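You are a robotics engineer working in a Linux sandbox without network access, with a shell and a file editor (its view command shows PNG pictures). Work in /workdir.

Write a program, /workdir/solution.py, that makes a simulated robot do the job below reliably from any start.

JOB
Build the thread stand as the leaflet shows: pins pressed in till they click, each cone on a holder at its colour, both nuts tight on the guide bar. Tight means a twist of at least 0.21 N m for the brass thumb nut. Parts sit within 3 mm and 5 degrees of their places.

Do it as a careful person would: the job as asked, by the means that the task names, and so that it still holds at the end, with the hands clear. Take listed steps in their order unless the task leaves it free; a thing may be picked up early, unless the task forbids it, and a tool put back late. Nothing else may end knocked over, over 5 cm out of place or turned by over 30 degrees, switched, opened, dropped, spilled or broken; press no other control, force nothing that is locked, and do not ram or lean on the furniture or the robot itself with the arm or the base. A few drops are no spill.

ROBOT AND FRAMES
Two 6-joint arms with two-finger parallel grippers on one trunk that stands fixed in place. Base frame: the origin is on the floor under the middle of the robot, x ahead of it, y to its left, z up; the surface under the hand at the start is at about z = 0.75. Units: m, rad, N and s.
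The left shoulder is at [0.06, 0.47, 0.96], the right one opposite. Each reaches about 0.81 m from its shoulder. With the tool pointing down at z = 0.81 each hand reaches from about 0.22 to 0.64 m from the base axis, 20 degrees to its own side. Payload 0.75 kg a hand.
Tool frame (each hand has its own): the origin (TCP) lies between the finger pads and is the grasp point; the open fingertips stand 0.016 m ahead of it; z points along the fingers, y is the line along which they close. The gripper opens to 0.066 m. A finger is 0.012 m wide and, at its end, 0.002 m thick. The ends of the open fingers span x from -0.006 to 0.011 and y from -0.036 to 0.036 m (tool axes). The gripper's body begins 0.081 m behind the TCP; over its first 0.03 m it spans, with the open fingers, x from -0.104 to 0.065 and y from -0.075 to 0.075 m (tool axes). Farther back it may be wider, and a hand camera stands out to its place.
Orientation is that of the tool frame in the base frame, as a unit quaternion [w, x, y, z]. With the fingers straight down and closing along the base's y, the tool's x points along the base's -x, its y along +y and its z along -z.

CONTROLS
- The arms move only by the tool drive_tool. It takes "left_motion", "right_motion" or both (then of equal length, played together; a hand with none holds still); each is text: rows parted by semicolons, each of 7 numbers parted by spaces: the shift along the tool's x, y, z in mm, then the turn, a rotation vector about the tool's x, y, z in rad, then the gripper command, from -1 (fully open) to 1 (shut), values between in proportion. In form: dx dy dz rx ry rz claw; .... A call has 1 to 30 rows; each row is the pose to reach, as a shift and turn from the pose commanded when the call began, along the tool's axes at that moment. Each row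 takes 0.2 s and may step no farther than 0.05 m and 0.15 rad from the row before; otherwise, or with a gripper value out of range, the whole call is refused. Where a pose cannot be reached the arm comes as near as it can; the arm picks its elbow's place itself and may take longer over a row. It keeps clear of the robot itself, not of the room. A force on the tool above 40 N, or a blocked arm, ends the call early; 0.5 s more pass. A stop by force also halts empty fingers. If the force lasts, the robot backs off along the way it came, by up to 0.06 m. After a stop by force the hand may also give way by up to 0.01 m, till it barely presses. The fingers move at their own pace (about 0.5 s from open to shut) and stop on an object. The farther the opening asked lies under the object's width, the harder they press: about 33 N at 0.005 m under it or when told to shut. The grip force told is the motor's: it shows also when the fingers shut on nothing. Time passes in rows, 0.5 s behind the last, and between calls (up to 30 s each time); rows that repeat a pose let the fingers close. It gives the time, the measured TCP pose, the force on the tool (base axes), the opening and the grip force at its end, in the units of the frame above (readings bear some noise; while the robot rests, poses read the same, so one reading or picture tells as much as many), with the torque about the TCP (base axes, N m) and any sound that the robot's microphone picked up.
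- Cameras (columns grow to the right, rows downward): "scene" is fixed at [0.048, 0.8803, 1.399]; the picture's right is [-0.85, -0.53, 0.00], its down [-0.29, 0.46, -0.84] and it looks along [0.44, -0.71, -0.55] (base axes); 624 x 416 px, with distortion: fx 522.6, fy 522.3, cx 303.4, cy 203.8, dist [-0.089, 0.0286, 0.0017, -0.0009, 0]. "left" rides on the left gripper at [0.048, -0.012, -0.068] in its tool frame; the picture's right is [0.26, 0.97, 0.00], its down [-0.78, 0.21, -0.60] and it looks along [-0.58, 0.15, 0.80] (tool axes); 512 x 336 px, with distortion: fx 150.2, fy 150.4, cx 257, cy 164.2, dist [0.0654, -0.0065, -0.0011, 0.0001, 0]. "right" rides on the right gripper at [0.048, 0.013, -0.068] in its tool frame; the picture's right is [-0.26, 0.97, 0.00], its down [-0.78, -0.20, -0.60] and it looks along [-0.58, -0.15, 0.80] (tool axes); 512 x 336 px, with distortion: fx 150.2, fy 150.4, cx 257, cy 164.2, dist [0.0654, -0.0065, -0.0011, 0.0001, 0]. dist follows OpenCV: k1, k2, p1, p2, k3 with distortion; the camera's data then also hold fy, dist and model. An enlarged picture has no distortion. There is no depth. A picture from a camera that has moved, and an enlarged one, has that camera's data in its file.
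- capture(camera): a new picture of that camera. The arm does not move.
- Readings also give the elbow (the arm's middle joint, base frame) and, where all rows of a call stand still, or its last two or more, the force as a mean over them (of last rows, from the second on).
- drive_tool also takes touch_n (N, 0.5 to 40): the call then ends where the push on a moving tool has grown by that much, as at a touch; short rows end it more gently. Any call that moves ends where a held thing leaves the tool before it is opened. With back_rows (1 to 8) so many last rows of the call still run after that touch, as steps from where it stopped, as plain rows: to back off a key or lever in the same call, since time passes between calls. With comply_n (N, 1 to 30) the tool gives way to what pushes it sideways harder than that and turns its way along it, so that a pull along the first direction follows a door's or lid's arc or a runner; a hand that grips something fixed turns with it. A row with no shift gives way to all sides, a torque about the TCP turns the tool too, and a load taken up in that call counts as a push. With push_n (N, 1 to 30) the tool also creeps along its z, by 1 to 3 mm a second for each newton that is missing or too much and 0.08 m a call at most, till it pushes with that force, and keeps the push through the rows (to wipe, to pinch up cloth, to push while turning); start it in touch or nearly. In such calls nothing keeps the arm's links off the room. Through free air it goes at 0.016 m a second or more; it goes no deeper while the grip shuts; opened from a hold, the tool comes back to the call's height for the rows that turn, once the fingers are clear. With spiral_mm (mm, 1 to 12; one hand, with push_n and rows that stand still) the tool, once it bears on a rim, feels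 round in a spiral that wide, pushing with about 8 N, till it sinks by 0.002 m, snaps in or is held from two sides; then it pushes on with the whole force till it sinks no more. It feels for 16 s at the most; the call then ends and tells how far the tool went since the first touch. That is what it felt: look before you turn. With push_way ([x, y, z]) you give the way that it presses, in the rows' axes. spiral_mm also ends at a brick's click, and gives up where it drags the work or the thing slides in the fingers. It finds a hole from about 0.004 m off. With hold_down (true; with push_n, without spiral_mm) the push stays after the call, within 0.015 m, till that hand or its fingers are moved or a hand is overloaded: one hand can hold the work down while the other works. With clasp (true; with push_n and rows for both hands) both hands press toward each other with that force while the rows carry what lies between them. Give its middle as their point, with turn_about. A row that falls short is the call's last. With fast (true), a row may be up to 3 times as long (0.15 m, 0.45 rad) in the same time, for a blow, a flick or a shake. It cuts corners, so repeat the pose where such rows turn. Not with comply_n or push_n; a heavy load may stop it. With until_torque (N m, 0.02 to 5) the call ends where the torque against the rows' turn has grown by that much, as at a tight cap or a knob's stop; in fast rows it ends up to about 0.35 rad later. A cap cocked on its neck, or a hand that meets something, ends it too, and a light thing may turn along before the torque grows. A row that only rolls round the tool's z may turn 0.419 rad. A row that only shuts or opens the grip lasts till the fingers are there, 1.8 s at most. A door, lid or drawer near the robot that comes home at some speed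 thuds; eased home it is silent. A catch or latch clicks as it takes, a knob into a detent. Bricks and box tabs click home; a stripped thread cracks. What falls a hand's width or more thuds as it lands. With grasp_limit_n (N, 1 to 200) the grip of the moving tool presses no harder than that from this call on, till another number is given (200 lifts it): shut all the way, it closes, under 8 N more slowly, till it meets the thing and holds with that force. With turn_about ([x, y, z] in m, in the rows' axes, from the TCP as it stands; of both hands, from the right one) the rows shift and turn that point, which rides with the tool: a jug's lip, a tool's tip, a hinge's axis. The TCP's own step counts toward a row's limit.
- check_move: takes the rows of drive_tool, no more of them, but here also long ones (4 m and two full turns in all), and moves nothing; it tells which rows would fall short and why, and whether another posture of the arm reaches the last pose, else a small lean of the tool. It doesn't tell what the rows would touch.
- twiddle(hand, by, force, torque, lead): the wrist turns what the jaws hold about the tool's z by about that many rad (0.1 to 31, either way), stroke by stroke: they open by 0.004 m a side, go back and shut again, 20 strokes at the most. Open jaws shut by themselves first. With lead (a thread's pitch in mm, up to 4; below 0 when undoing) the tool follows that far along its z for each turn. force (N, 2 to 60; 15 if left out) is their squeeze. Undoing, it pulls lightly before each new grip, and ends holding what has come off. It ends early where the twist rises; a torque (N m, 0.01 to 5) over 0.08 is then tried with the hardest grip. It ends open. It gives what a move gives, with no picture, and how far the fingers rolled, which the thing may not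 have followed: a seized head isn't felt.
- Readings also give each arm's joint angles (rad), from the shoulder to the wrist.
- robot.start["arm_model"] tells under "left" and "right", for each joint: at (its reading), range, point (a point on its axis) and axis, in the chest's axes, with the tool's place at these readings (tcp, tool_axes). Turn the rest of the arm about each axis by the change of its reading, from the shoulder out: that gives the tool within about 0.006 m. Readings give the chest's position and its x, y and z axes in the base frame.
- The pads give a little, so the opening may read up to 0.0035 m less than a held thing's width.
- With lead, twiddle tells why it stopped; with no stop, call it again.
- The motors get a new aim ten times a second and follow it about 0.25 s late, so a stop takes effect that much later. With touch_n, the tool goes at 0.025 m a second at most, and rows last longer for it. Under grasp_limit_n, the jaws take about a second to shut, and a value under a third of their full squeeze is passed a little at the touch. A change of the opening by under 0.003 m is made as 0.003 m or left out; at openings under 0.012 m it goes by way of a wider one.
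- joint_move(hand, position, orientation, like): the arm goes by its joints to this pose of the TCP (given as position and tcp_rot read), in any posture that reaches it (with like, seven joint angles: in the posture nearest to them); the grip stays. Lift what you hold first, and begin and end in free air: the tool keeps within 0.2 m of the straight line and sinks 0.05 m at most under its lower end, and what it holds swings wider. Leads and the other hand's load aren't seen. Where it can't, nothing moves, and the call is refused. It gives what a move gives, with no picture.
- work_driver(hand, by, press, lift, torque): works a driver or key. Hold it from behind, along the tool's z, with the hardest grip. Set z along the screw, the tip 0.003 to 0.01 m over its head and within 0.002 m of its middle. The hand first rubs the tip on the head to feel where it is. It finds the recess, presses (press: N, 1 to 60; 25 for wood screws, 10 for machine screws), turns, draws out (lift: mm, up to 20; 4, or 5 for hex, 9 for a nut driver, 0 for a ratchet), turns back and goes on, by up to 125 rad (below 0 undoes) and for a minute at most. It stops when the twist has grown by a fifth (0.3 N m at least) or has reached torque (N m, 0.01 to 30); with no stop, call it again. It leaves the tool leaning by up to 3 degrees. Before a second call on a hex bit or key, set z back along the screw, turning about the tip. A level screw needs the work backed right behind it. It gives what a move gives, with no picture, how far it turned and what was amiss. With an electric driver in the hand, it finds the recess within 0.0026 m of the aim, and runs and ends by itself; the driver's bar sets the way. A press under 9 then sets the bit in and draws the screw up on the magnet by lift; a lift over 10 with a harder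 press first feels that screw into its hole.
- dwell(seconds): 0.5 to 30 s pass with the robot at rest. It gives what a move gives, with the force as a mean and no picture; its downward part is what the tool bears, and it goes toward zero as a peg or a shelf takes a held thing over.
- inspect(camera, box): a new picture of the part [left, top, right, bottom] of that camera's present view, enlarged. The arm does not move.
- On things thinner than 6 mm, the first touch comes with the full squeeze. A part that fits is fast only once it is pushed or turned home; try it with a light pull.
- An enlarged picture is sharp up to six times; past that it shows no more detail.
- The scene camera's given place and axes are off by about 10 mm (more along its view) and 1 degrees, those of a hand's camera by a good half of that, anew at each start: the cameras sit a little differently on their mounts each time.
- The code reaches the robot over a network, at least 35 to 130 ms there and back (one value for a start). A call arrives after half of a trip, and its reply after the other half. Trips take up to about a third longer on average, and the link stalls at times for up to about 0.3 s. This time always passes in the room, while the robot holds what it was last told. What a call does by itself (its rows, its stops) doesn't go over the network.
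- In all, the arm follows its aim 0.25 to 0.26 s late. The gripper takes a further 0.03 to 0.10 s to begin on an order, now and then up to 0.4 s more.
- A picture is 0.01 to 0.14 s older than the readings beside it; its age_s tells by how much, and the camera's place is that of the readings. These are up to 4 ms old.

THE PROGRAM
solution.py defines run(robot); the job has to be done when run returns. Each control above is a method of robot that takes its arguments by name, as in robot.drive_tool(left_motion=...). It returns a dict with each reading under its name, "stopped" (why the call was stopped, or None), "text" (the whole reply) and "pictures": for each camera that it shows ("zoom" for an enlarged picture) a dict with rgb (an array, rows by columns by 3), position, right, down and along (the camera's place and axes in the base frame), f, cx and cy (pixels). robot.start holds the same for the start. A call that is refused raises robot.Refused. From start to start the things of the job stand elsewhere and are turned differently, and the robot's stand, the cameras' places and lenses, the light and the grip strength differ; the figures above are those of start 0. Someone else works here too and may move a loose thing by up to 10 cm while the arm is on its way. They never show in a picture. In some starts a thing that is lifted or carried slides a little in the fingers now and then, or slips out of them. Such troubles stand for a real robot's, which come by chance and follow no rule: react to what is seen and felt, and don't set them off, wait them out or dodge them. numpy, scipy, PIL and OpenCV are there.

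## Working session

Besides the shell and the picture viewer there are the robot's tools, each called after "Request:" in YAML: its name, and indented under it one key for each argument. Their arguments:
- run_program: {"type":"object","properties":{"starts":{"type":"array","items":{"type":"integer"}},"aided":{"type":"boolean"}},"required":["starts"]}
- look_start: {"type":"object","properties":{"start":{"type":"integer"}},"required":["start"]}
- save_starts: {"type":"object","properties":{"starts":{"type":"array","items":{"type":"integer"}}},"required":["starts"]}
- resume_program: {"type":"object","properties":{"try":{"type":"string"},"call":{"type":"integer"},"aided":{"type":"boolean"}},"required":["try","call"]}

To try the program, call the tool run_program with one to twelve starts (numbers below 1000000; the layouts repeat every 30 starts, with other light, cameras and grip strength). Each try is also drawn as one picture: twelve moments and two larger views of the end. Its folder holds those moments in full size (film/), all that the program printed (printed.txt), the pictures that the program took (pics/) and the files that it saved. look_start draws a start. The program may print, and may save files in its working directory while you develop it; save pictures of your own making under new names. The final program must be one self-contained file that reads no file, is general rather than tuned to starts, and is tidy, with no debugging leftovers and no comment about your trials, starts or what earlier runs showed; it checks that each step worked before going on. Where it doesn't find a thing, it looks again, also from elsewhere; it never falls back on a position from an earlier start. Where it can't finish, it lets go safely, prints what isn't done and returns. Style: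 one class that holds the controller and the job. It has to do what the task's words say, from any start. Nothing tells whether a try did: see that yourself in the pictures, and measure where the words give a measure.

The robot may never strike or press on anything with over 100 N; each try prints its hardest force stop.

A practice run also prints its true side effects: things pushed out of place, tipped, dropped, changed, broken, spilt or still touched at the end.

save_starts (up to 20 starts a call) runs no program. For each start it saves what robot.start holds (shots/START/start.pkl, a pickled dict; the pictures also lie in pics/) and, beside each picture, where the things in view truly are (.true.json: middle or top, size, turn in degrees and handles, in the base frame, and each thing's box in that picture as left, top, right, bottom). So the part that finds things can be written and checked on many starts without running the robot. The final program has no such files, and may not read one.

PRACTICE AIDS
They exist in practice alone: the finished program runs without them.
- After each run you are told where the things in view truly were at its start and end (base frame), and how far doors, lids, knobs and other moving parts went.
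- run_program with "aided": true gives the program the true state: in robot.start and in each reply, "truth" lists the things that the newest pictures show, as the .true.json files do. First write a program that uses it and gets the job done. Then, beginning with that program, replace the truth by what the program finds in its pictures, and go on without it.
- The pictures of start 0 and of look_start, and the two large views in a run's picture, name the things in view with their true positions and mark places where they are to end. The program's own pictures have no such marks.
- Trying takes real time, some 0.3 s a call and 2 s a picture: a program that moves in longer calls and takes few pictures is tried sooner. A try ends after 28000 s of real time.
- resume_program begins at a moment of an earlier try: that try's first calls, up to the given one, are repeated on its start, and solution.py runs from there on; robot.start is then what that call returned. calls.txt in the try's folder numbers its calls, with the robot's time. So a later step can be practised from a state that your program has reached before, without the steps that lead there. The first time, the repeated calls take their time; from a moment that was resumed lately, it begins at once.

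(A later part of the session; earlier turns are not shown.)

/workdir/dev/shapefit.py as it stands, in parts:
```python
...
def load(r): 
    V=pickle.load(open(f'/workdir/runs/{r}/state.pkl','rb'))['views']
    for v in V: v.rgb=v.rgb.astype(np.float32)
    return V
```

Request:
run_program:
  starts: [390,397,407,408,409,411]

```text
start 390: the program ran to its end; ended at 1253 s after 945 calls; force stops 0; side effects: none; picture: runs/083_start390/film.png
truly, at the start (base frame, m): thread stand base middle [0.552, 0.068, 0.778], turned 83.0 degrees; cone holder middle [0.352, 0.316, 0.779], turned -89.0 degrees; red thread cone middle [0.511, 0.408, 0.811], turned -89.0 degrees; cone holder middle [0.432, 0.317, 0.779], turned -89.0 degrees; yellow thread cone middle [0.351, 0.406, 0.811], turned -89.0 degrees; cone holder middle [0.512, 0.318, 0.779], turned -89.0 degrees; green thread cone middle [0.581, 0.538, 0.772], turned 10.0 degrees; cone holder middle [0.598, 0.295, 0.779], turned 15.0 degrees; blue thread cone middle [0.504, 0.512, 0.803], turned -177.0 degrees; square mast middle [0.417, -0.32, 0.861], turned -91.0 degrees; square mast middle [0.417, -0.384, 0.861], turned -91.0 degrees; thread guide bar middle [0.312, -0.255, 0.772], turned -91.0 degrees; spool pin middle [0.419, -0.124, 0.8], turned -91.0 degrees; spool pin middle [0.419, -0.169, 0.8], turned -91.0 degrees; spool pin middle [0.418, -0.214, 0.8], turned -91.0 degrees; spool pin middle [0.418, -0.259, 0.8], turned -91.0 degrees
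truly, at the end (base frame, m): thread stand base middle [0.335, 0.069, 0.778], turned 90.0 degrees; red thread cone middle [0.349, -0.039, 0.823], turned -149.0 degrees; yellow thread cone middle [0.348, 0.033, 0.823], turned -131.0 degrees; cone holder middle [0.347, 0.177, 0.787], turned -42.0 degrees; green thread cone middle [0.347, 0.105, 0.823], turned 38.0 degrees; cone holder middle [0.348, -0.039, 0.787], turned -59.0 degrees; blue thread cone middle [0.347, 0.177, 0.823], turned 138.0 degrees; square mast middle [0.288, -0.066, 0.869], turned -1.0 degrees; square mast middle [0.287, 0.204, 0.869], turned -91.0 degrees; thread guide bar middle [0.287, 0.07, 0.956], turned -90.0 degrees; brass thumb nut middle [0.287, 0.204, 0.968], turned -163.0 degrees; brass thumb nut middle [0.288, -0.066, 0.968], turned -129.0 degrees; thread cone board middle [0.471, 0.363, 0.754], turned -89.0 degrees; mast board middle [0.368, -0.256, 0.768], turned -91.0 degrees
The thread stand is built. The nuts were tightened with 0.34 and 0.38 N m at the wrist.

start 397: the program ran to its end; ended at 1114 s after 803 calls; force stops 0; side effects: none; picture: runs/083_start397/film.png
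truly, at the start (base frame, m): thread stand base middle [0.475, -0.05, 0.778], turned -91.0 degrees; cone holder middle [0.24, 0.175, 0.779], turned -90.0 degrees; red thread cone middle [0.409, 0.376, 0.803], turned -52.0 degrees; cone holder middle [0.32, 0.175, 0.779], turned -90.0 degrees; yellow thread cone middle [0.24, 0.265, 0.811], turned -90.0 degrees; cone holder middle [0.4, 0.175, 0.779], turned -90.0 degrees; green thread cone middle [0.499, 0.35, 0.803], turned 65.0 degrees; cone holder middle [0.48, 0.175, 0.779], turned -90.0 degrees; blue thread cone middle [0.334, 0.395, 0.772], turned -14.0 degrees; square mast middle [0.327, -0.486, 0.861], turned -93.0 degrees; square mast middle [0.324, -0.55, 0.861], turned -93.0 degrees; thread guide bar middle [0.225, -0.416, 0.772], turned -93.0 degrees; spool pin middle [0.338, -0.29, 0.8], turned -93.0 degrees; spool pin middle [0.335, -0.335, 0.8], turned -93.0 degrees; spool pin middle [0.333, -0.38, 0.8], turned -93.0 degrees; spool pin middle [0.33, -0.425, 0.8], turned -93.0 degrees
truly, at the end (base frame, m): thread stand base middle [0.306, -0.046, 0.778], turned -100.0 degrees; cone holder middle [0.275, -0.15, 0.787], turned -54.0 degrees; red thread cone middle [0.31, 0.063, 0.823], turned -91.0 degrees; cone holder middle [0.311, 0.063, 0.787], turned -175.0 degrees; yellow thread cone middle [0.3, -0.008, 0.823], turned -113.0 degrees; cone holder middle [0.299, -0.008, 0.787], turned -115.0 degrees; green thread cone middle [0.287, -0.078, 0.823], turned 11.0 degrees; cone holder middle [0.287, -0.079, 0.787], turned -136.0 degrees; blue thread cone middle [0.275, -0.151, 0.823], turned -166.0 degrees; square mast middle [0.375, 0.079, 0.869], turned 80.0 degrees; square mast middle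 [0.33, -0.187, 0.869], turned -10.0 degrees; thread guide bar middle [0.352, -0.053, 0.956], turned 80.0 degrees; brass thumb nut middle [0.375, 0.079, 0.968], turned 60.0 degrees; brass thumb nut middle [0.33, -0.187, 0.968], turned 53.0 degrees; mast board middle [0.283, -0.424, 0.768], turned -93.0 degrees; thread cone board middle [0.36, 0.22, 0.754], turned -90.0 degrees
The thread stand is built. The nuts were tightened with 0.35 and 0.36 N m at the wrist.

start 407: the program ran to its end; ended at 1149 s after 828 calls; force stops 1, the hardest at 40 N; side effects: none; picture: runs/083_start407/film.png
truly, at the start (base frame, m): thread stand base middle [0.507, 0.028, 0.778], turned 94.0 degrees; cone holder middle [0.29, 0.325, 0.779], turned -90.0 degrees; red thread cone middle [0.464, 0.52, 0.803], turned 72.0 degrees; cone holder middle [0.37, 0.325, 0.779], turned -90.0 degrees; yellow thread cone middle [0.29, 0.415, 0.811], turned -90.0 degrees; cone holder middle [0.45, 0.325, 0.779], turned -90.0 degrees; green thread cone middle [0.53, 0.415, 0.811], turned -90.0 degrees; cone holder middle [0.537, 0.299, 0.779], turned 17.0 degrees; blue thread cone middle [0.377, 0.524, 0.803], turned 16.0 degrees; square mast middle [0.375, -0.325, 0.861], turned -87.0 degrees; square mast middle [0.378, -0.389, 0.861], turned -87.0 degrees; thread guide bar middle [0.267, -0.266, 0.772], turned -87.0 degrees; spool pin middle [0.366, -0.129, 0.8], turned -87.0 degrees; spool pin middle [0.368, -0.174, 0.8], turned -87.0 degrees; spool pin middle [0.371, -0.219, 0.8], turned -87.0 degrees; spool pin middle [0.373, -0.264, 0.8], turned -87.0 degrees
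truly, at the end (base frame, m): thread stand base middle [0.385, 0.006, 0.778], turned 136.0 degrees; cone holder middle [0.316, 0.09, 0.787], turned -13.0 degrees; red thread cone middle [0.472, -0.06, 0.823], turned 135.0 degrees; cone holder middle [0.368, 0.04, 0.787], turned -124.0 degrees; yellow thread cone middle [0.42, -0.01, 0.823], turned -58.0 degrees; cone holder middle [0.42, -0.01, 0.787], turned 175.0 degrees; green thread cone middle [0.369, 0.04, 0.823], turned -148.0 degrees; cone holder middle [0.472, -0.059, 0.787], turned -77.0 degrees; blue thread cone middle [0.316, 0.09, 0.823], turned -54.0 degrees; square mast middle [0.45, -0.121, 0.869], turned -45.0 degrees; square mast middle [0.255, 0.066, 0.869], turned -134.0 degrees; thread guide bar middle [0.352, -0.027, 0.956], turned -44.0 degrees; brass thumb nut middle [0.255, 0.066, 0.968], turned -88.0 degrees; brass thumb nut middle [0.45, -0.121, 0.968], turned -72.0 degrees; thread cone board middle [0.41, 0.37, 0.754], turned -90.0 degrees; mast board middle [0.322, -0.264, 0.768], turned -87.0 degrees
The thread stand is built. The nuts were tightened with 0.38 and 0.33 N m at the wrist.

start 408: the program ran to its end; ended at 1111 s after 832 calls; force stops 0; side effects: none; picture: runs/083_start408/film.png
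truly, at the start (base frame, m): thread stand base middle [0.391, -0.046, 0.778], turned -89.0 degrees; cone holder middle [0.24, 0.175, 0.779], turned -90.0 degrees; red thread cone middle [0.347, 0.267, 0.811], turned -46.0 degrees; cone holder middle [0.32, 0.175, 0.779], turned -90.0 degrees; yellow thread cone middle [0.24, 0.265, 0.811], turned -90.0 degrees; cone holder middle [0.4, 0.175, 0.779], turned -90.0 degrees; green thread cone middle [0.516, 0.321, 0.807], turned 74.0 degrees; cone holder middle [0.517, 0.168, 0.779], turned -2.0 degrees; blue thread cone middle [0.244, 0.367, 0.803], turned 16.0 degrees; square mast middle [0.323, -0.5, 0.861], turned -96.0 degrees; square mast middle [0.317, -0.563, 0.861], turned -96.0 degrees; thread guide bar middle [0.224, -0.425, 0.772], turned -96.0 degrees; spool pin middle [0.343, -0.305, 0.8], turned -96.0 degrees; spool pin middle [0.339, -0.349, 0.8], turned -96.0 degrees; spool pin middle [0.334, -0.394, 0.8], turned -96.0 degrees; spool pin middle [0.329, -0.439, 0.8], turned -96.0 degrees
truly, at the end (base frame, m): thread stand base middle [0.277, -0.059, 0.778], turned -91.0 degrees; cone holder middle [0.262, -0.167, 0.787], turned -57.0 degrees; red thread cone middle [0.267, 0.049, 0.823], turned -78.0 degrees; cone holder middle [0.266, 0.05, 0.787], turned -122.0 degrees; yellow thread cone middle [0.263, -0.023, 0.823], turned -106.0 degrees; cone holder middle [0.264, -0.023, 0.787], turned -175.0 degrees; green thread cone middle [0.263, -0.095, 0.823], turned -47.0 degrees; blue thread cone middle [0.261, -0.167, 0.823], turned 79.0 degrees; square mast middle [0.326, 0.075, 0.87], turned 88.0 degrees; square mast middle [0.32, -0.196, 0.869], turned -1.0 degrees; thread guide bar middle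 [0.322, -0.061, 0.956], turned -91.0 degrees; brass thumb nut middle [0.325, 0.075, 0.969], turned 83.0 degrees; brass thumb nut middle [0.319, -0.196, 0.969], turned -30.0 degrees; mast board middle [0.281, -0.431, 0.768], turned -96.0 degrees; thread cone board middle [0.36, 0.22, 0.754], turned -90.0 degrees; bagged beige trousers middle [0.602, -0.523, 0.779], turned -103.0 degrees
The thread stand is built. The nuts were tightened with 0.37 and 0.36 N m at the wrist.

start 409: the program ran to its end; ended at 1410 s after 954 calls; force stops 0; side effects: none; picture: runs/083_start409/film.png
truly, at the start (base frame, m): thread stand base middle [0.483, 0.052, 0.778], turned -94.0 degrees; cone holder middle [0.341, 0.277, 0.779], turned -90.0 degrees; red thread cone middle [0.501, 0.368, 0.811], turned -90.0 degrees; cone holder middle [0.421, 0.277, 0.779], turned -90.0 degrees; yellow thread cone middle [0.341, 0.367, 0.811], turned -90.0 degrees; cone holder middle [0.501, 0.278, 0.779], turned -90.0 degrees; green thread cone middle [0.588, 0.395, 0.811], turned 53.0 degrees; cone holder middle [0.613, 0.27, 0.779], turned -178.0 degrees; blue thread cone middle [0.454, 0.485, 0.803], turned 162.0 degrees; square mast middle [0.421, -0.371, 0.861], turned -86.0 degrees; square mast middle [0.426, -0.435, 0.861], turned -86.0 degrees; thread guide bar middle [0.31, -0.316, 0.772], turned -86.0 degrees; spool pin middle [0.406, -0.176, 0.8], turned -86.0 degrees; spool pin middle [0.409, -0.221, 0.8], turned -86.0 degrees; spool pin middle [0.413, -0.265, 0.8], turned -86.0 degrees; spool pin middle [0.416, -0.31, 0.8], turned -86.0 degrees
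truly, at the end (base frame, m): thread stand base middle [0.352, 0.046, 0.778], turned -94.0 degrees; cone holder middle [0.347, 0.155, 0.787], turned -124.0 degrees; red thread cone middle [0.346, 0.155, 0.823], turned -124.0 degrees; cone holder middle [0.336, 0.011, 0.787], turned -130.0 degrees; yellow thread cone middle [0.342, 0.081, 0.823], turned -119.0 degrees; cone holder middle [0.341, 0.082, 0.787], turned -63.0 degrees; green thread cone middle [0.337, 0.012, 0.823], turned 2.0 degrees; cone holder middle [0.33, -0.061, 0.787], turned 139.0 degrees; blue thread cone middle [0.331, -0.062, 0.823], turned 112.0 degrees; square mast middle [0.387, -0.092, 0.869], turned -4.0 degrees; square mast middle [0.408, 0.176, 0.869], turned -94.0 degrees; thread guide bar middle [0.396, 0.043, 0.956], turned 86.0 degrees; brass thumb nut middle [0.407, 0.176, 0.969], turned 9.0 degrees; brass thumb nut middle [0.386, -0.092, 0.969], turned -179.0 degrees; mast board middle [0.366, -0.311, 0.768], turned -86.0 degrees; thread cone board middle [0.461, 0.323, 0.754], turned -90.0 degrees
The thread stand is built. The nuts were tightened with 0.41 and 0.36 N m at the wrist.

start 411: the program ran to its end; ended at 1108 s after 778 calls; force stops 0; side effects: none; picture: runs/083_start411/film.png
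truly, at the start (base frame, m): thread stand base middle [0.472, -0.069, 0.778], turned -66.0 degrees; cone holder middle [0.341, 0.187, 0.779], turned -89.0 degrees; red thread cone middle [0.478, 0.378, 0.803], turned -179.0 degrees; cone holder middle [0.421, 0.188, 0.779], turned -89.0 degrees; yellow thread cone middle [0.34, 0.277, 0.811], turned -89.0 degrees; cone holder middle [0.526, 0.181, 0.779], turned 88.0 degrees; green thread cone middle [0.619, 0.278, 0.811], turned 111.0 degrees; cone holder middle [0.617, 0.184, 0.779], turned -13.0 degrees; blue thread cone middle [0.43, 0.303, 0.811], turned 2.0 degrees; square mast middle [0.413, -0.503, 0.861], turned -99.0 degrees; square mast middle [0.403, -0.566, 0.861], turned -99.0 degrees; thread guide bar middle [0.319, -0.422, 0.772], turned -99.0 degrees; spool pin middle [0.444, -0.309, 0.8], turned -99.0 degrees; spool pin middle [0.437, -0.353, 0.8], turned -99.0 degrees; spool pin middle [0.43, -0.398, 0.8], turned -99.0 degrees; spool pin middle [0.423, -0.442, 0.8], turned -99.0 degrees
truly, at the end (base frame, m): thread stand base middle [0.338, -0.075, 0.778], turned -89.0 degrees; cone holder middle [0.326, -0.183, 0.787], turned -100.0 degrees; red thread cone middle [0.323, 0.033, 0.823], turned 138.0 degrees; cone holder middle [0.324, -0.039, 0.787], turned -126.0 degrees; yellow thread cone middle [0.323, -0.039, 0.823], turned -85.0 degrees; cone holder middle [0.325, -0.111, 0.787], turned 96.0 degrees; green thread cone middle [0.324, -0.112, 0.823], turned 65.0 degrees; cone holder middle [0.324, 0.034, 0.787], turned -161.0 degrees; blue thread cone middle [0.325, -0.183, 0.823], turned 167.0 degrees; square mast middle [0.386, -0.209, 0.869], turned -91.0 degrees; square mast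 middle [0.383, 0.061, 0.869], turned -89.0 degrees; thread guide bar middle [0.384, -0.073, 0.956], turned -89.0 degrees; brass thumb nut middle [0.383, 0.061, 0.968], turned 46.0 degrees; brass thumb nut middle [0.386, -0.209, 0.968], turned -30.0 degrees; mast board middle [0.374, -0.431, 0.768], turned -99.0 degrees; thread cone board middle [0.46, 0.234, 0.754], turned -89.0 degrees
The thread stand is built. The nuts were tightened with 0.38 and 0.35 N m at the wrist.
```

```bash
cd /workdir && cmp solution.py <(cat src/*.py) && echo same && ls runs/083_start390 runs/083_start390/film && python3 - <<'E'
import cv2,glob,numpy as np
for f in sorted(glob.glob('runs/083_*/film.png')): print(f,cv2.imread(f).shape)
E
```

```text
same
runs/083_start390:
calls.txt
film
film.png
pics
printed.txt
solution.py

runs/083_start390/film:
00_0s.png
01_49s.png
02_99s.png
03_154s.png
04_224s.png
05_313s.png
06_430s.png
07_593s.png
08_816s.png
09_953s.png
10_1115s.png
11_1253s.png
runs/083_start390/film.png (1000, 1280, 3)
runs/083_start397/film.png (1000, 1280, 3)
runs/083_start407/film.png (1000, 1280, 3)
runs/083_start408/film.png (1000, 1280, 3)
runs/083_start409/film.png (1000, 1280, 3)
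runs/083_start411/film.png (1000, 1280, 3)
```

View /workdir/runs/083_start407/film.png

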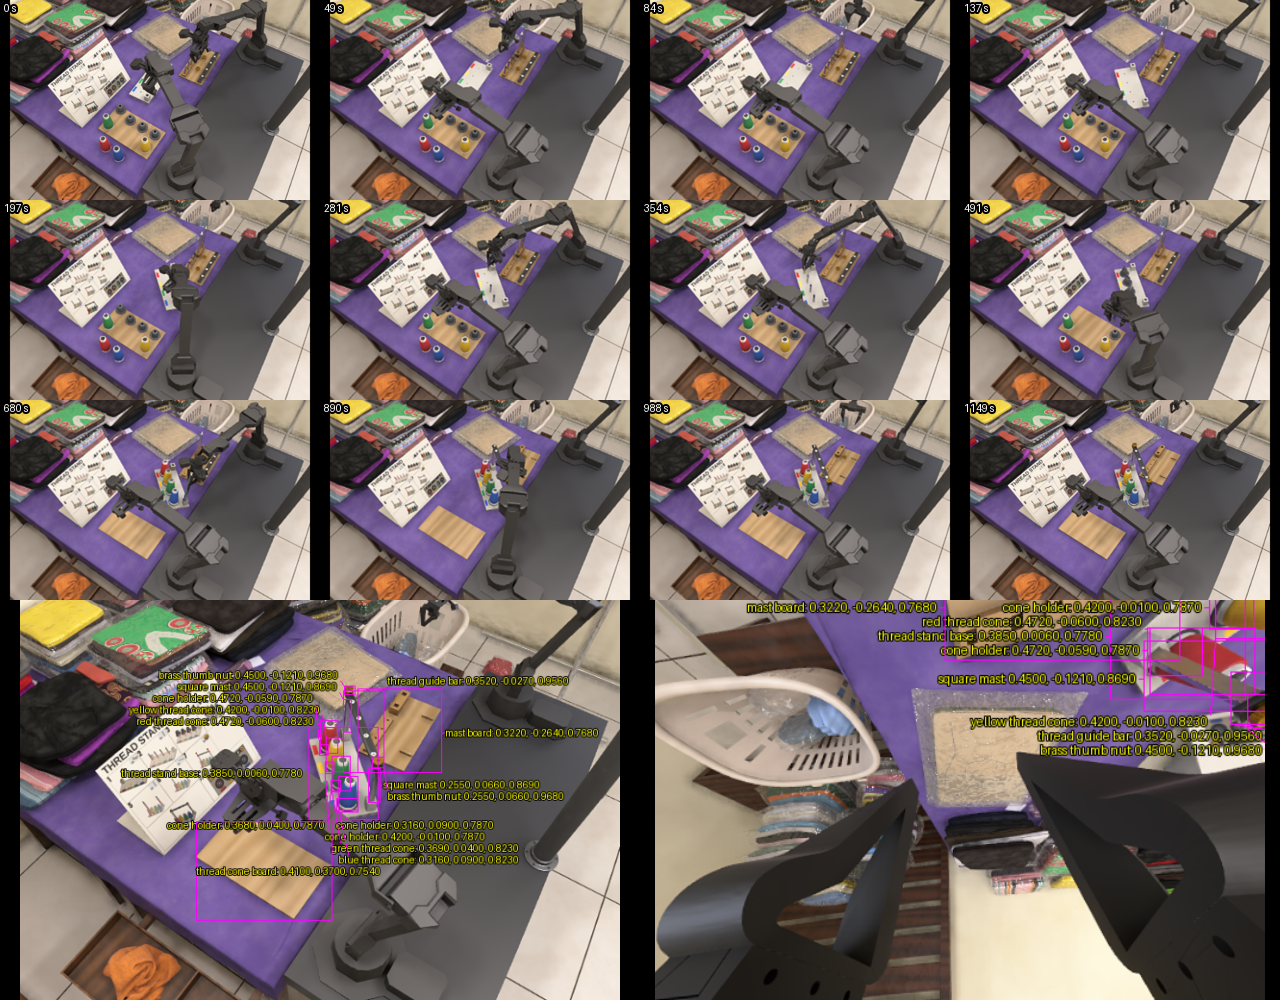

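Request:
run_program:
  starts: [413,414,416,418,419,404]

```text
start 413: the program ran to its end; ended at 1255 s after 881 calls; force stops 0; side effects: none; picture: runs/084_start413/film.png
truly, at the start (base frame, m): thread stand base middle [0.507, 0.128, 0.778], turned 89.0 degrees; cone holder middle [0.282, 0.381, 0.779], turned -96.0 degrees; red thread cone middle [0.423, 0.558, 0.803], turned 130.0 degrees; cone holder middle [0.361, 0.373, 0.779], turned -96.0 degrees; yellow thread cone middle [0.291, 0.471, 0.811], turned -96.0 degrees; cone holder middle [0.441, 0.364, 0.779], turned -96.0 degrees; green thread cone middle [0.556, 0.539, 0.803], turned -41.0 degrees; cone holder middle [0.52, 0.356, 0.779], turned -96.0 degrees; blue thread cone middle [0.375, 0.471, 0.811], turned 69.0 degrees; square mast middle [0.382, -0.271, 0.861], turned -90.0 degrees; square mast middle [0.382, -0.335, 0.861], turned -90.0 degrees; thread guide bar middle [0.277, -0.207, 0.772], turned -90.0 degrees; spool pin middle [0.383, -0.075, 0.8], turned -90.0 degrees; spool pin middle [0.383, -0.12, 0.8], turned -90.0 degrees; spool pin middle [0.383, -0.165, 0.8], turned -90.0 degrees; spool pin middle [0.383, -0.21, 0.8], turned -90.0 degrees
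truly, at the end (base frame, m): thread stand base middle [0.3, 0.119, 0.778], turned 89.0 degrees; cone holder middle [0.316, 0.227, 0.787], turned -60.0 degrees; red thread cone middle [0.31, 0.012, 0.823], turned 52.0 degrees; cone holder middle [0.314, 0.155, 0.787], turned -94.0 degrees; yellow thread cone middle [0.313, 0.084, 0.823], turned -159.0 degrees; green thread cone middle [0.314, 0.154, 0.823], turned -104.0 degrees; blue thread cone middle [0.315, 0.227, 0.823], turned 22.0 degrees; square mast middle [0.25, -0.015, 0.869], turned -1.0 degrees; square mast middle [0.256, 0.256, 0.869], turned -92.0 degrees; thread guide bar middle [0.252, 0.12, 0.956], turned 89.0 degrees; brass thumb nut middle [0.256, 0.256, 0.968], turned -176.0 degrees; brass thumb nut middle [0.25, -0.015, 0.968], turned -66.0 degrees; thread cone board middle [0.406, 0.413, 0.754], turned -96.0 degrees; mast board middle [0.333, -0.207, 0.768], turned -90.0 degrees; bagged beige trousers middle [0.652, -0.323, 0.779], turned -103.0 degrees; open laundry bag middle [0.665, -0.327, 0.771]
The thread stand is built. The nuts were tightened with 0.39 and 0.34 N m at the wrist.

start 414: the program ran to its end; ended at 1063 s after 743 calls; force stops 0; side effects: none; picture: runs/084_start414/film.png
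truly, at the start (base frame, m): thread stand base middle [0.492, -0.077, 0.778], turned -88.0 degrees; cone holder middle [0.331, 0.175, 0.779], turned -89.0 degrees; red thread cone middle [0.489, 0.269, 0.811], turned -89.0 degrees; cone holder middle [0.411, 0.177, 0.779], turned -89.0 degrees; yellow thread cone middle [0.348, 0.36, 0.803], turned -131.0 degrees; cone holder middle [0.491, 0.179, 0.779], turned -89.0 degrees; green thread cone middle [0.575, 0.342, 0.803], turned 25.0 degrees; cone holder middle [0.608, 0.172, 0.779], turned 123.0 degrees; blue thread cone middle [0.409, 0.267, 0.811], turned -89.0 degrees; square mast middle [0.438, -0.499, 0.861], turned -92.0 degrees; square mast middle [0.435, -0.563, 0.861], turned -92.0 degrees; thread guide bar middle [0.334, -0.432, 0.772], turned -92.0 degrees; spool pin middle [0.445, -0.303, 0.8], turned -92.0 degrees; spool pin middle [0.443, -0.348, 0.8], turned -92.0 degrees; spool pin middle [0.442, -0.393, 0.8], turned -92.0 degrees; spool pin middle [0.44, -0.438, 0.8], turned -92.0 degrees
truly, at the end (base frame, m): thread stand base middle [0.341, -0.067, 0.778], turned -88.0 degrees; cone holder middle [0.332, -0.176, 0.787], turned -9.0 degrees; red thread cone middle [0.324, 0.04, 0.823], turned -119.0 degrees; cone holder middle [0.324, 0.041, 0.787], turned -119.0 degrees; yellow thread cone middle [0.327, -0.033, 0.823], turned -131.0 degrees; cone holder middle [0.327, -0.032, 0.787], turned 168.0 degrees; green thread cone middle [0.33, -0.104, 0.823], turned -33.0 degrees; cone holder middle [0.329, -0.103, 0.787], turned 99.0 degrees; blue thread cone middle [0.332, -0.176, 0.823], turned 138.0 degrees; square mast middle [0.383, 0.069, 0.869], turned 92.0 degrees; square mast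 middle [0.393, -0.201, 0.869], turned -89.0 degrees; thread guide bar middle [0.388, -0.066, 0.956], turned -88.0 degrees; brass thumb nut middle [0.383, 0.069, 0.968], turned -141.0 degrees; brass thumb nut middle [0.392, -0.201, 0.968], turned 6.0 degrees; mast board middle [0.391, -0.434, 0.768], turned -92.0 degrees; thread cone board middle [0.45, 0.223, 0.754], turned -89.0 degrees
The thread stand is built. The nuts were tightened with 0.36 and 0.36 N m at the wrist.

start 416: the program ran to its end; ended at 1339 s after 906 calls; force stops 1, the hardest at 40 N; side effects: none; picture: runs/084_start416/film.png
truly, at the start (base frame, m): thread stand base middle [0.507, -0.068, 0.778], turned -77.0 degrees; cone holder middle [0.34, 0.175, 0.779], turned -90.0 degrees; red thread cone middle [0.489, 0.277, 0.811], turned -1.0 degrees; cone holder middle [0.42, 0.175, 0.779], turned -90.0 degrees; yellow thread cone middle [0.34, 0.265, 0.811], turned -90.0 degrees; cone holder middle [0.499, 0.202, 0.779], turned -88.0 degrees; green thread cone middle [0.602, 0.342, 0.803], turned -177.0 degrees; cone holder middle [0.602, 0.167, 0.779], turned 38.0 degrees; blue thread cone middle [0.443, 0.387, 0.803], turned -150.0 degrees; square mast middle [0.435, -0.499, 0.861], turned -84.0 degrees; square mast middle [0.441, -0.563, 0.861], turned -84.0 degrees; thread guide bar middle [0.323, -0.446, 0.772], turned -84.0 degrees; spool pin middle [0.415, -0.304, 0.8], turned -84.0 degrees; spool pin middle [0.419, -0.349, 0.8], turned -84.0 degrees; spool pin middle [0.424, -0.394, 0.8], turned -84.0 degrees; spool pin middle [0.429, -0.439, 0.8], turned -84.0 degrees
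truly, at the end (base frame, m): thread stand base middle [0.354, -0.074, 0.778], turned -85.0 degrees; cone holder middle [0.351, -0.183, 0.787], turned -7.0 degrees; red thread cone middle [0.331, 0.032, 0.823], turned -28.0 degrees; cone holder middle [0.338, -0.039, 0.787], turned -98.0 degrees; yellow thread cone middle [0.337, -0.04, 0.823], turned -83.0 degrees; cone holder middle [0.331, 0.033, 0.787], turned 88.0 degrees; green thread cone middle [0.345, -0.111, 0.823], turned 128.0 degrees; cone holder middle [0.344, -0.11, 0.787], turned 13.0 degrees; blue thread cone middle [0.35, -0.183, 0.823], turned -99.0 degrees; square mast middle [0.389, 0.065, 0.869], turned 94.0 degrees; square mast middle [0.413, -0.204, 0.869], turned -86.0 degrees; thread guide bar middle [0.401, -0.069, 0.956], turned 95.0 degrees; brass thumb nut middle [0.389, 0.065, 0.969], turned -128.0 degrees; brass thumb nut middle [0.413, -0.204, 0.968], turned -104.0 degrees; mast board middle [0.379, -0.44, 0.768], turned -84.0 degrees; thread cone board middle [0.46, 0.22, 0.754], turned -90.0 degrees
The thread stand is built. The nuts were tightened with 0.35 and 0.38 N m at the wrist.

start 418: the program ran to its end; ended at 1152 s after 809 calls; force stops 0; side effects: none; picture: runs/084_start418/film.png
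truly, at the start (base frame, m): thread stand base middle [0.367, -0.053, 0.778], turned -60.0 degrees; cone holder middle [0.24, 0.175, 0.779], turned -90.0 degrees; red thread cone middle [0.429, 0.341, 0.803], turned -177.0 degrees; cone holder middle [0.32, 0.175, 0.779], turned -90.0 degrees; yellow thread cone middle [0.24, 0.265, 0.811], turned -90.0 degrees; cone holder middle [0.4, 0.175, 0.779], turned -90.0 degrees; green thread cone middle [0.48, 0.265, 0.811], turned -90.0 degrees; cone holder middle [0.48, 0.175, 0.779], turned -90.0 degrees; blue thread cone middle [0.383, 0.391, 0.772], turned 156.0 degrees; square mast middle [0.347, -0.494, 0.861], turned -91.0 degrees; square mast middle [0.346, -0.558, 0.861], turned -91.0 degrees; thread guide bar middle [0.243, -0.428, 0.772], turned -91.0 degrees; spool pin middle [0.352, -0.298, 0.8], turned -91.0 degrees; spool pin middle [0.351, -0.343, 0.8], turned -91.0 degrees; spool pin middle [0.35, -0.388, 0.8], turned -91.0 degrees; spool pin middle [0.349, -0.433, 0.8], turned -91.0 degrees
truly, at the end (base frame, m): thread stand base middle [0.258, -0.065, 0.778], turned -90.0 degrees; cone holder middle [0.244, -0.172, 0.787], turned -31.0 degrees; red thread cone middle [0.245, 0.043, 0.823], turned 139.0 degrees; cone holder middle [0.245, -0.028, 0.787], turned -121.0 degrees; yellow thread cone middle [0.245, -0.028, 0.823], turned -120.0 degrees; cone holder middle [0.244, -0.1, 0.787], turned -127.0 degrees; green thread cone middle [0.245, -0.101, 0.823], turned -139.0 degrees; cone holder middle [0.245, 0.044, 0.787], turned -120.0 degrees; blue thread cone middle [0.243, -0.171, 0.823], turned 66.0 degrees; square mast middle [0.305, 0.07, 0.869], turned 90.0 degrees; square mast middle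 [0.303, -0.2, 0.869], turned 0.0 degrees; thread guide bar middle [0.303, -0.065, 0.956], turned -90.0 degrees; brass thumb nut middle [0.304, 0.071, 0.968], turned 16.0 degrees; brass thumb nut middle [0.302, -0.2, 0.968], turned -158.0 degrees; mast board middle [0.299, -0.429, 0.768], turned -91.0 degrees; thread cone board middle [0.36, 0.22, 0.754], turned -90.0 degrees
The thread stand is built. The nuts were tightened with 0.35 and 0.35 N m at the wrist.

start 419: the program ran to its end; ended at 1289 s after 990 calls; force stops 0; side effects: none; picture: runs/084_start419/film.png
truly, at the start (base frame, m): thread stand base middle [0.513, -0.062, 0.778], turned 93.0 degrees; cone holder middle [0.286, 0.222, 0.779], turned -90.0 degrees; red thread cone middle [0.439, 0.421, 0.803], turned 113.0 degrees; cone holder middle [0.366, 0.222, 0.779], turned -90.0 degrees; yellow thread cone middle [0.286, 0.416, 0.803], turned 94.0 degrees; cone holder middle [0.446, 0.245, 0.779], turned -90.0 degrees; green thread cone middle [0.57, 0.437, 0.772], turned 177.0 degrees; cone holder middle [0.563, 0.205, 0.779], turned 21.0 degrees; blue thread cone middle [0.366, 0.312, 0.811], turned -90.0 degrees; square mast middle [0.368, -0.424, 0.861], turned -88.0 degrees; square mast middle [0.37, -0.488, 0.861], turned -88.0 degrees; thread guide bar middle [0.26, -0.363, 0.772], turned -88.0 degrees; spool pin middle [0.362, -0.228, 0.8], turned -88.0 degrees; spool pin middle [0.363, -0.273, 0.8], turned -88.0 degrees; spool pin middle [0.365, -0.318, 0.8], turned -88.0 degrees; spool pin middle [0.366, -0.363, 0.8], turned -88.0 degrees
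truly, at the end (base frame, m): thread stand base middle [0.375, -0.017, 0.778], turned 121.0 degrees; cone holder middle [0.441, -0.104, 0.787], turned -108.0 degrees; red thread cone middle [0.441, -0.104, 0.823], turned -172.0 degrees; cone holder middle [0.331, 0.083, 0.787], turned -28.0 degrees; yellow thread cone middle [0.404, -0.041, 0.823], turned -41.0 degrees; green thread cone middle [0.367, 0.02, 0.823], turned 144.0 degrees; cone holder middle [0.405, -0.041, 0.787], turned 22.0 degrees; blue thread cone middle [0.331, 0.082, 0.823], turned -119.0 degrees; square mast middle [0.403, -0.157, 0.869], turned -60.0 degrees; square mast middle [0.265, 0.076, 0.869], turned -150.0 degrees; thread guide bar middle [0.334, -0.04, 0.956], turned -59.0 degrees; brass thumb nut middle [0.265, 0.076, 0.968], turned 53.0 degrees; brass thumb nut middle [0.402, -0.157, 0.968], turned -178.0 degrees; mast board middle [0.316, -0.361, 0.768], turned -88.0 degrees; thread cone board middle [0.406, 0.267, 0.754], turned -90.0 degrees; bagged beige trousers middle [0.652, -0.473, 0.779], turned -103.0 degrees
The thread stand is built. The nuts were tightened with 0.33 and 0.37 N m at the wrist.

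start 404: the program ran to its end; ended at 1285 s after 885 calls; force stops 0; side effects: none; picture: runs/084_start404/film.png
truly, at the start (base frame, m): thread stand base middle [0.449, -0.09, 0.778], turned -1.0 degrees; cone holder middle [0.34, 0.175, 0.779], turned -90.0 degrees; red thread cone middle [0.53, 0.299, 0.811], turned 1.0 degrees; cone holder middle [0.42, 0.175, 0.779], turned -90.0 degrees; yellow thread cone middle [0.446, 0.361, 0.803], turned -59.0 degrees; cone holder middle [0.5, 0.175, 0.779], turned -90.0 degrees; green thread cone middle [0.614, 0.333, 0.807], turned 8.0 degrees; cone holder middle [0.627, 0.171, 0.778], turned 177.0 degrees; blue thread cone middle [0.42, 0.265, 0.811], turned -90.0 degrees; square mast middle [0.403, -0.472, 0.861], turned -91.0 degrees; square mast middle [0.403, -0.536, 0.861], turned -91.0 degrees; thread guide bar middle [0.298, -0.407, 0.772], turned -91.0 degrees; spool pin middle [0.406, -0.276, 0.8], turned -91.0 degrees; spool pin middle [0.405, -0.321, 0.8], turned -91.0 degrees; spool pin middle [0.405, -0.366, 0.8], turned -91.0 degrees; spool pin middle [0.404, -0.411, 0.8], turned -91.0 degrees
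truly, at the end (base frame, m): thread stand base middle [0.332, -0.071, 0.778], turned -90.0 degrees; cone holder middle [0.319, -0.179, 0.787], turned -25.0 degrees; red thread cone middle [0.32, 0.039, 0.823], turned -38.0 degrees; cone holder middle [0.319, -0.036, 0.787], turned 165.0 degrees; yellow thread cone middle [0.319, -0.037, 0.823], turned -120.0 degrees; cone holder middle [0.319, -0.107, 0.787], turned -167.0 degrees; green thread cone middle [0.32, -0.107, 0.823], turned -109.0 degrees; cone holder middle [0.319, 0.037, 0.787], turned 51.0 degrees; blue thread cone middle [0.319, -0.181, 0.823], turned 115.0 degrees; square mast middle [0.379, 0.063, 0.869], turned 89.0 degrees; square mast middle [0.379, -0.206, 0.869], turned -90.0 degrees; thread guide bar middle [0.379, -0.071, 0.956], turned -90.0 degrees; brass thumb nut middle [0.379, 0.063, 0.968], turned -156.0 degrees; brass thumb nut middle [0.379, -0.206, 0.968], turned 166.0 degrees; mast board middle [0.354, -0.407, 0.768], turned -91.0 degrees; thread cone board middle [0.46, 0.22, 0.754], turned -90.0 degrees
The thread stand is built. The nuts were tightened with 0.36 and 0.39 N m at the wrist.
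```

```bash
cd /workdir && cmp solution.py runs/084_start404/solution.py && cmp solution.py runs/083_start390/solution.py && echo "same file as tried" && cat > dev/check.py <<'E'
import numpy as np
# true end places (mm) as the run replies gave them: base x y yaw; cones r y g b; masts; bar; nuts; holders in view
D={390:((335,69,90),[(349,-39),(348,33),(347,105),(347,177)],[(288,-66),(287,204)],(287,70),[(287,204),(288,-66)],[(347,177),(348,-39)]),
397:((306,-46,-100),[(310,63),(300,-8),(287,-78),(275,-151)],[(375,79),(330,-187)],(352,-53),[(375,79),(330,-187)],[(275,-150),(311,63),(299,-8),(287,-79)]),
407:((385,6,136),[(472,-60),(420,-10),(369,40),(316,90)],[(450,-121),(255,66)],(352,-27),[(255,66),(450,-121)],[(316,90),(368,40),(420,-10),(472,-59)]),
408:((277,-59,-91),[(267,49),(263,-23),(263,-95),(261,-167)],[(326,75),(320,-196)],(322,-61),[(325,75),(319,-196)],[(262,-167),(266,50),(264,-23)]),
409:((352,46,-94),[(346,155),(342,81),(337,12),(331,-62)],[(387,-92),(408,176)],(396,43),[(407,176),(386,-92)],[(347,155),(336,11),(341,82),(330,-61)]),
411:((338,-75,-89),[(323,33),(323,-39),(324,-112),(325,-183)],[(386,-209),(383,61)],(384,-73),[(383,61),(386,-209)],[(326,-183),(324,-39),(325,-111),(324,34)]),
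413:((300,119,89),[(310,12),(313,84),(314,154),(315,227)],[(250,-15),(256,256)],(252,120),[(256,256),(250,-15)],[(316,227),(314,155)]),
414:((341,-67,-88),[(324,40),(327,-33),(330,-104),(332,-176)],[(383,69),(393,-201)],(388,-66),[(383,69),(392,-201)],[(332,-176),(324,41),(327,-32),(329,-103)]),
416:((354,-74,-85),[(331,32),(337,-40),(345,-111),(350,-183)],[(389,65),(413,-204)],(401,-69),[(389,65),(413,-204)],[(351,-183),(338,-39),(331,33),(344,-110)]),
418:((258,-65,-90),[(245,43),(245,-28),(245,-101),(243,-171)],[(305,70),(303,-200)],(303,-65),[(304,71),(302,-200)],[(244,-172),(245,-28),(244,-100),(245,44)]),
419:((375,-17,121),[(441,-104),(404,-41),(367,20),(331,82)],[(403,-157),(265,76)],(334,-40),[(265,76),(402,-157)],[(441,-104),(331,83),(405,-41)]),
404:((332,-71,-90),[(320,39),(319,-37),(320,-107),(319,-181)],[(379,63),(379,-206)],(379,-71),[(379,63),(379,-206)],[(319,-179),(319,-36),(319,-107),(319,37)])}
H=np.array([[x,-13] for x in(-108,-36,36,108)]);S=np.array([[-135,47],[135,47]])
for n,((x,y,a),c,m,b,nu,h) in D.items():
    def errs(a):
        t=np.radians(a);R=np.array([[np.cos(t),-np.sin(t)],[np.sin(t),np.cos(t)]]);L=lambda p:(np.array(p)-[x,y])@R
        near=lambda p,T:np.linalg.norm(L(p)[:,None]-T,axis=2).min(1)
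        return np.linalg.norm(L(c)-H,axis=1),near(m,S),near([b],S.mean(0)[None]),near(nu,S),near(h,H)
    a=min(a+np.linspace(-.5,.5,11),key=lambda a:(errs(a)[1]**2).sum()+(errs(a)[4]**2).sum())
    print(n,*[f'{k} {e.max():.1f}' for k,e in zip('cone mast bar nut holder'.split(),errs(a))])
E
python3 dev/check.py; for d in runs/083_* runs/084_*; do echo $d $(ls $d/pics | grep -c png) pics, $(grep -vc '^[0-9]* [0-9.]* s [a-z_]*$' $d/calls.txt) notes, $(awk '{print $4}' $d/calls.txt | sort | uniq -c | tr -s ' \n' ' '); done
```

```text
same file as tried
390 cone 0.9 mast 0.6 bar 1.5 nut 0.6 holder 0.6
397 cone 1.3 mast 0.3 bar 0.9 nut 0.3 holder 0.4
407 cone 1.0 mast 0.5 bar 1.0 nut 0.5 holder 0.5
408 cone 1.8 mast 1.6 bar 2.2 nut 2.4 holder 0.8
409 cone 1.9 mast 1.7 bar 2.9 nut 2.6 holder 1.3
411 cone 1.6 mast 0.8 bar 1.8 nut 0.8 holder 1.1
413 cone 1.6 mast 0.9 bar 1.0 nut 0.9 holder 0.5
414 cone 1.5 mast 0.8 bar 0.6 nut 1.0 holder 0.7
416 cone 1.0 mast 0.5 bar 0.8 nut 0.5 holder 1.1
418 cone 2.3 mast 1.1 bar 2.0 nut 2.4 holder 1.2
419 cone 1.1 mast 1.1 bar 1.0 nut 1.1 holder 0.7
404 cone 2.2 mast 1.0 bar 0.0 nut 1.0 holder 1.0
runs/083_start390 296 pics, 0 notes, 99 capture 14 check_move 638 drive_tool 194 inspect
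runs/083_start397 253 pics, 0 notes, 90 capture 23 check_move 530 drive_tool 160 inspect
runs/083_start407 262 pics, 0 notes, 91 capture 13 check_move 556 drive_tool 168 inspect
runs/083_start408 264 pics, 0 notes, 93 capture 29 check_move 542 drive_tool 168 inspect
runs/083_start409 304 pics, 0 notes, 96 capture 7 check_move 646 drive_tool 205 inspect
runs/083_start411 248 pics, 0 notes, 92 capture 12 check_move 521 drive_tool 153 inspect
runs/084_start404 296 pics, 0 notes, 102 capture 17 check_move 575 drive_tool 191 inspect
runs/084_start413 284 pics, 0 notes, 103 capture 27 check_move 573 drive_tool 178 inspect
runs/084_start414 248 pics, 0 notes, 89 capture 11 check_move 487 drive_tool 156 inspect
runs/084_start416 283 pics, 0 notes, 93 capture 10 check_move 616 drive_tool 187 inspect
runs/084_start418 250 pics, 0 notes, 89 capture 28 check_move 534 drive_tool 158 inspect
runs/084_start419 292 pics, 0 notes, 92 capture 12 check_move 689 drive_tool 197 inspect
```

```bash
cd /workdir && python3 - <<'E'
import cv2,glob,numpy as np
ims=[]
for d in sorted(glob.glob('runs/08[34]_*')):
    im=cv2.imread(sorted(glob.glob(d+'/film/*.png'))[-1]); h,w=im.shape[:2]
    im=cv2.resize(im[int(.05*h):int(.8*h),int(.2*w):int(.8*w)],(420,350),interpolation=cv2.INTER_CUBIC); cv2.putText(im,d[-3:],(5,24),0,.8,(0,255,255),2); ims.append(im)
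cv2.imwrite('v.png',np.vstack([np.hstack(ims[i:i+4]) for i in range(0,12,4)]))
E
```

```text
(no output)
```

View /workdir/v.png

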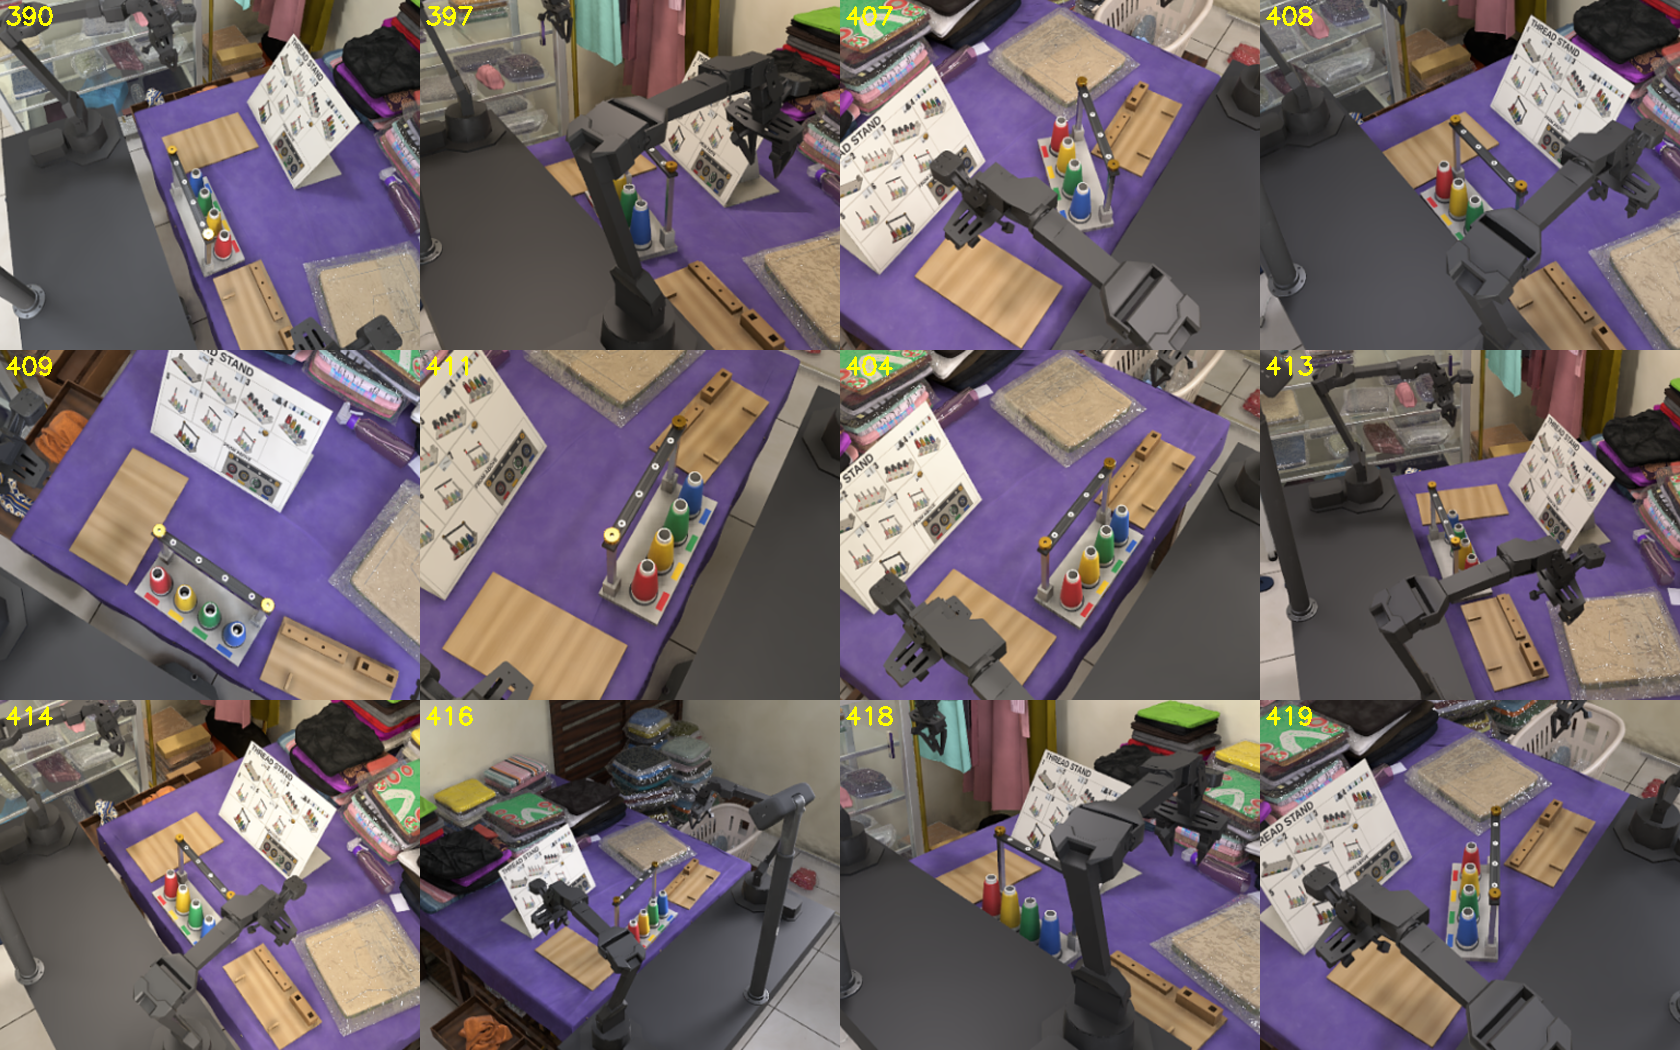

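```bash
cd /workdir && python3 - <<'E'
import json,glob,os,numpy as np
for d in sorted(glob.glob('runs/08[34]_*'))+['runs/073_start338']:
    P=[]
    for f in sorted(glob.glob(d+'/pics/*.json'),key=lambda f:int(os.path.basename(f).split('_')[0])):
        j=json.load(open(f)); b=os.path.basename(f)[:-5]
        P.append((b,'zoom' in b and j['position'][2]>1.03 and j['f']<700,j))
    runs=[];k=0
    while k<len(P):
        n=0
        while k+n<len(P) and P[k+n][1]: n+=1
        if n>=4 and np.ptp([p[2]['position'][:2] for p in P[k:k+n]],axis=0).max()>0.08: runs.append(f'{P[k][0]}x{n}')
        k+=max(n,1)
    print(d,runs)
E
grep -c 'FIND' runs/073_start338/log.txt
```

```text
runs/083_start390 ['050_zoomx12']
runs/083_start397 ['748_zoomx4']
runs/083_start407 ['771_zoomx4']
runs/083_start408 []
runs/083_start409 ['713_zoomx12', '865_zoomx4', '951_zoomx4']
runs/083_start411 []
runs/084_start404 ['822_zoomx4']
runs/084_start413 ['682_zoomx4', '826_zoomx4']
runs/084_start414 ['688_zoomx4']
runs/084_start416 ['791_zoomx4', '814_zoomx4', '845_zoomx4']
runs/084_start418 ['729_zoomx4']
runs/084_start419 ['897_zoomx4']
runs/073_start338 ['426_zoomx8', '836_zoomx4']
8
```

```bash
cd /workdir && python3 - <<'E'
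import cv2,glob,os,numpy as np
def row(d,c,a=-4,b=6,step=1):
    F=sorted(glob.glob(f'runs/{d}/pics/*.png'),key=lambda f:int(os.path.basename(f).split('_')[0])); k=[int(os.path.basename(f).split('_')[0]) for f in F].index(c)
    out=[]
    for f in F[k+a:k+b:step][:8]:
        im=cv2.resize(cv2.imread(f),(240,160),interpolation=cv2.INTER_AREA); cv2.putText(im,d[-3:]+' '+os.path.basename(f)[:-4],(3,14),0,.5,(0,255,255),1); out.append(im)
    while len(out)<8: out.append(out[0]*0)
    return np.hstack(out)
cv2.imwrite('v.png',np.vstack([row('083_start390',50,-4,4),row('083_start390',50,4,20,2),row('083_start409',713,-6,2),row('083_start409',713,2,18,2),row('084_start413',682,-4,4),row('084_start416',791,-4,4),row('084_start416',814,-2,14,2)]))
E
```

```text
(no output)
```

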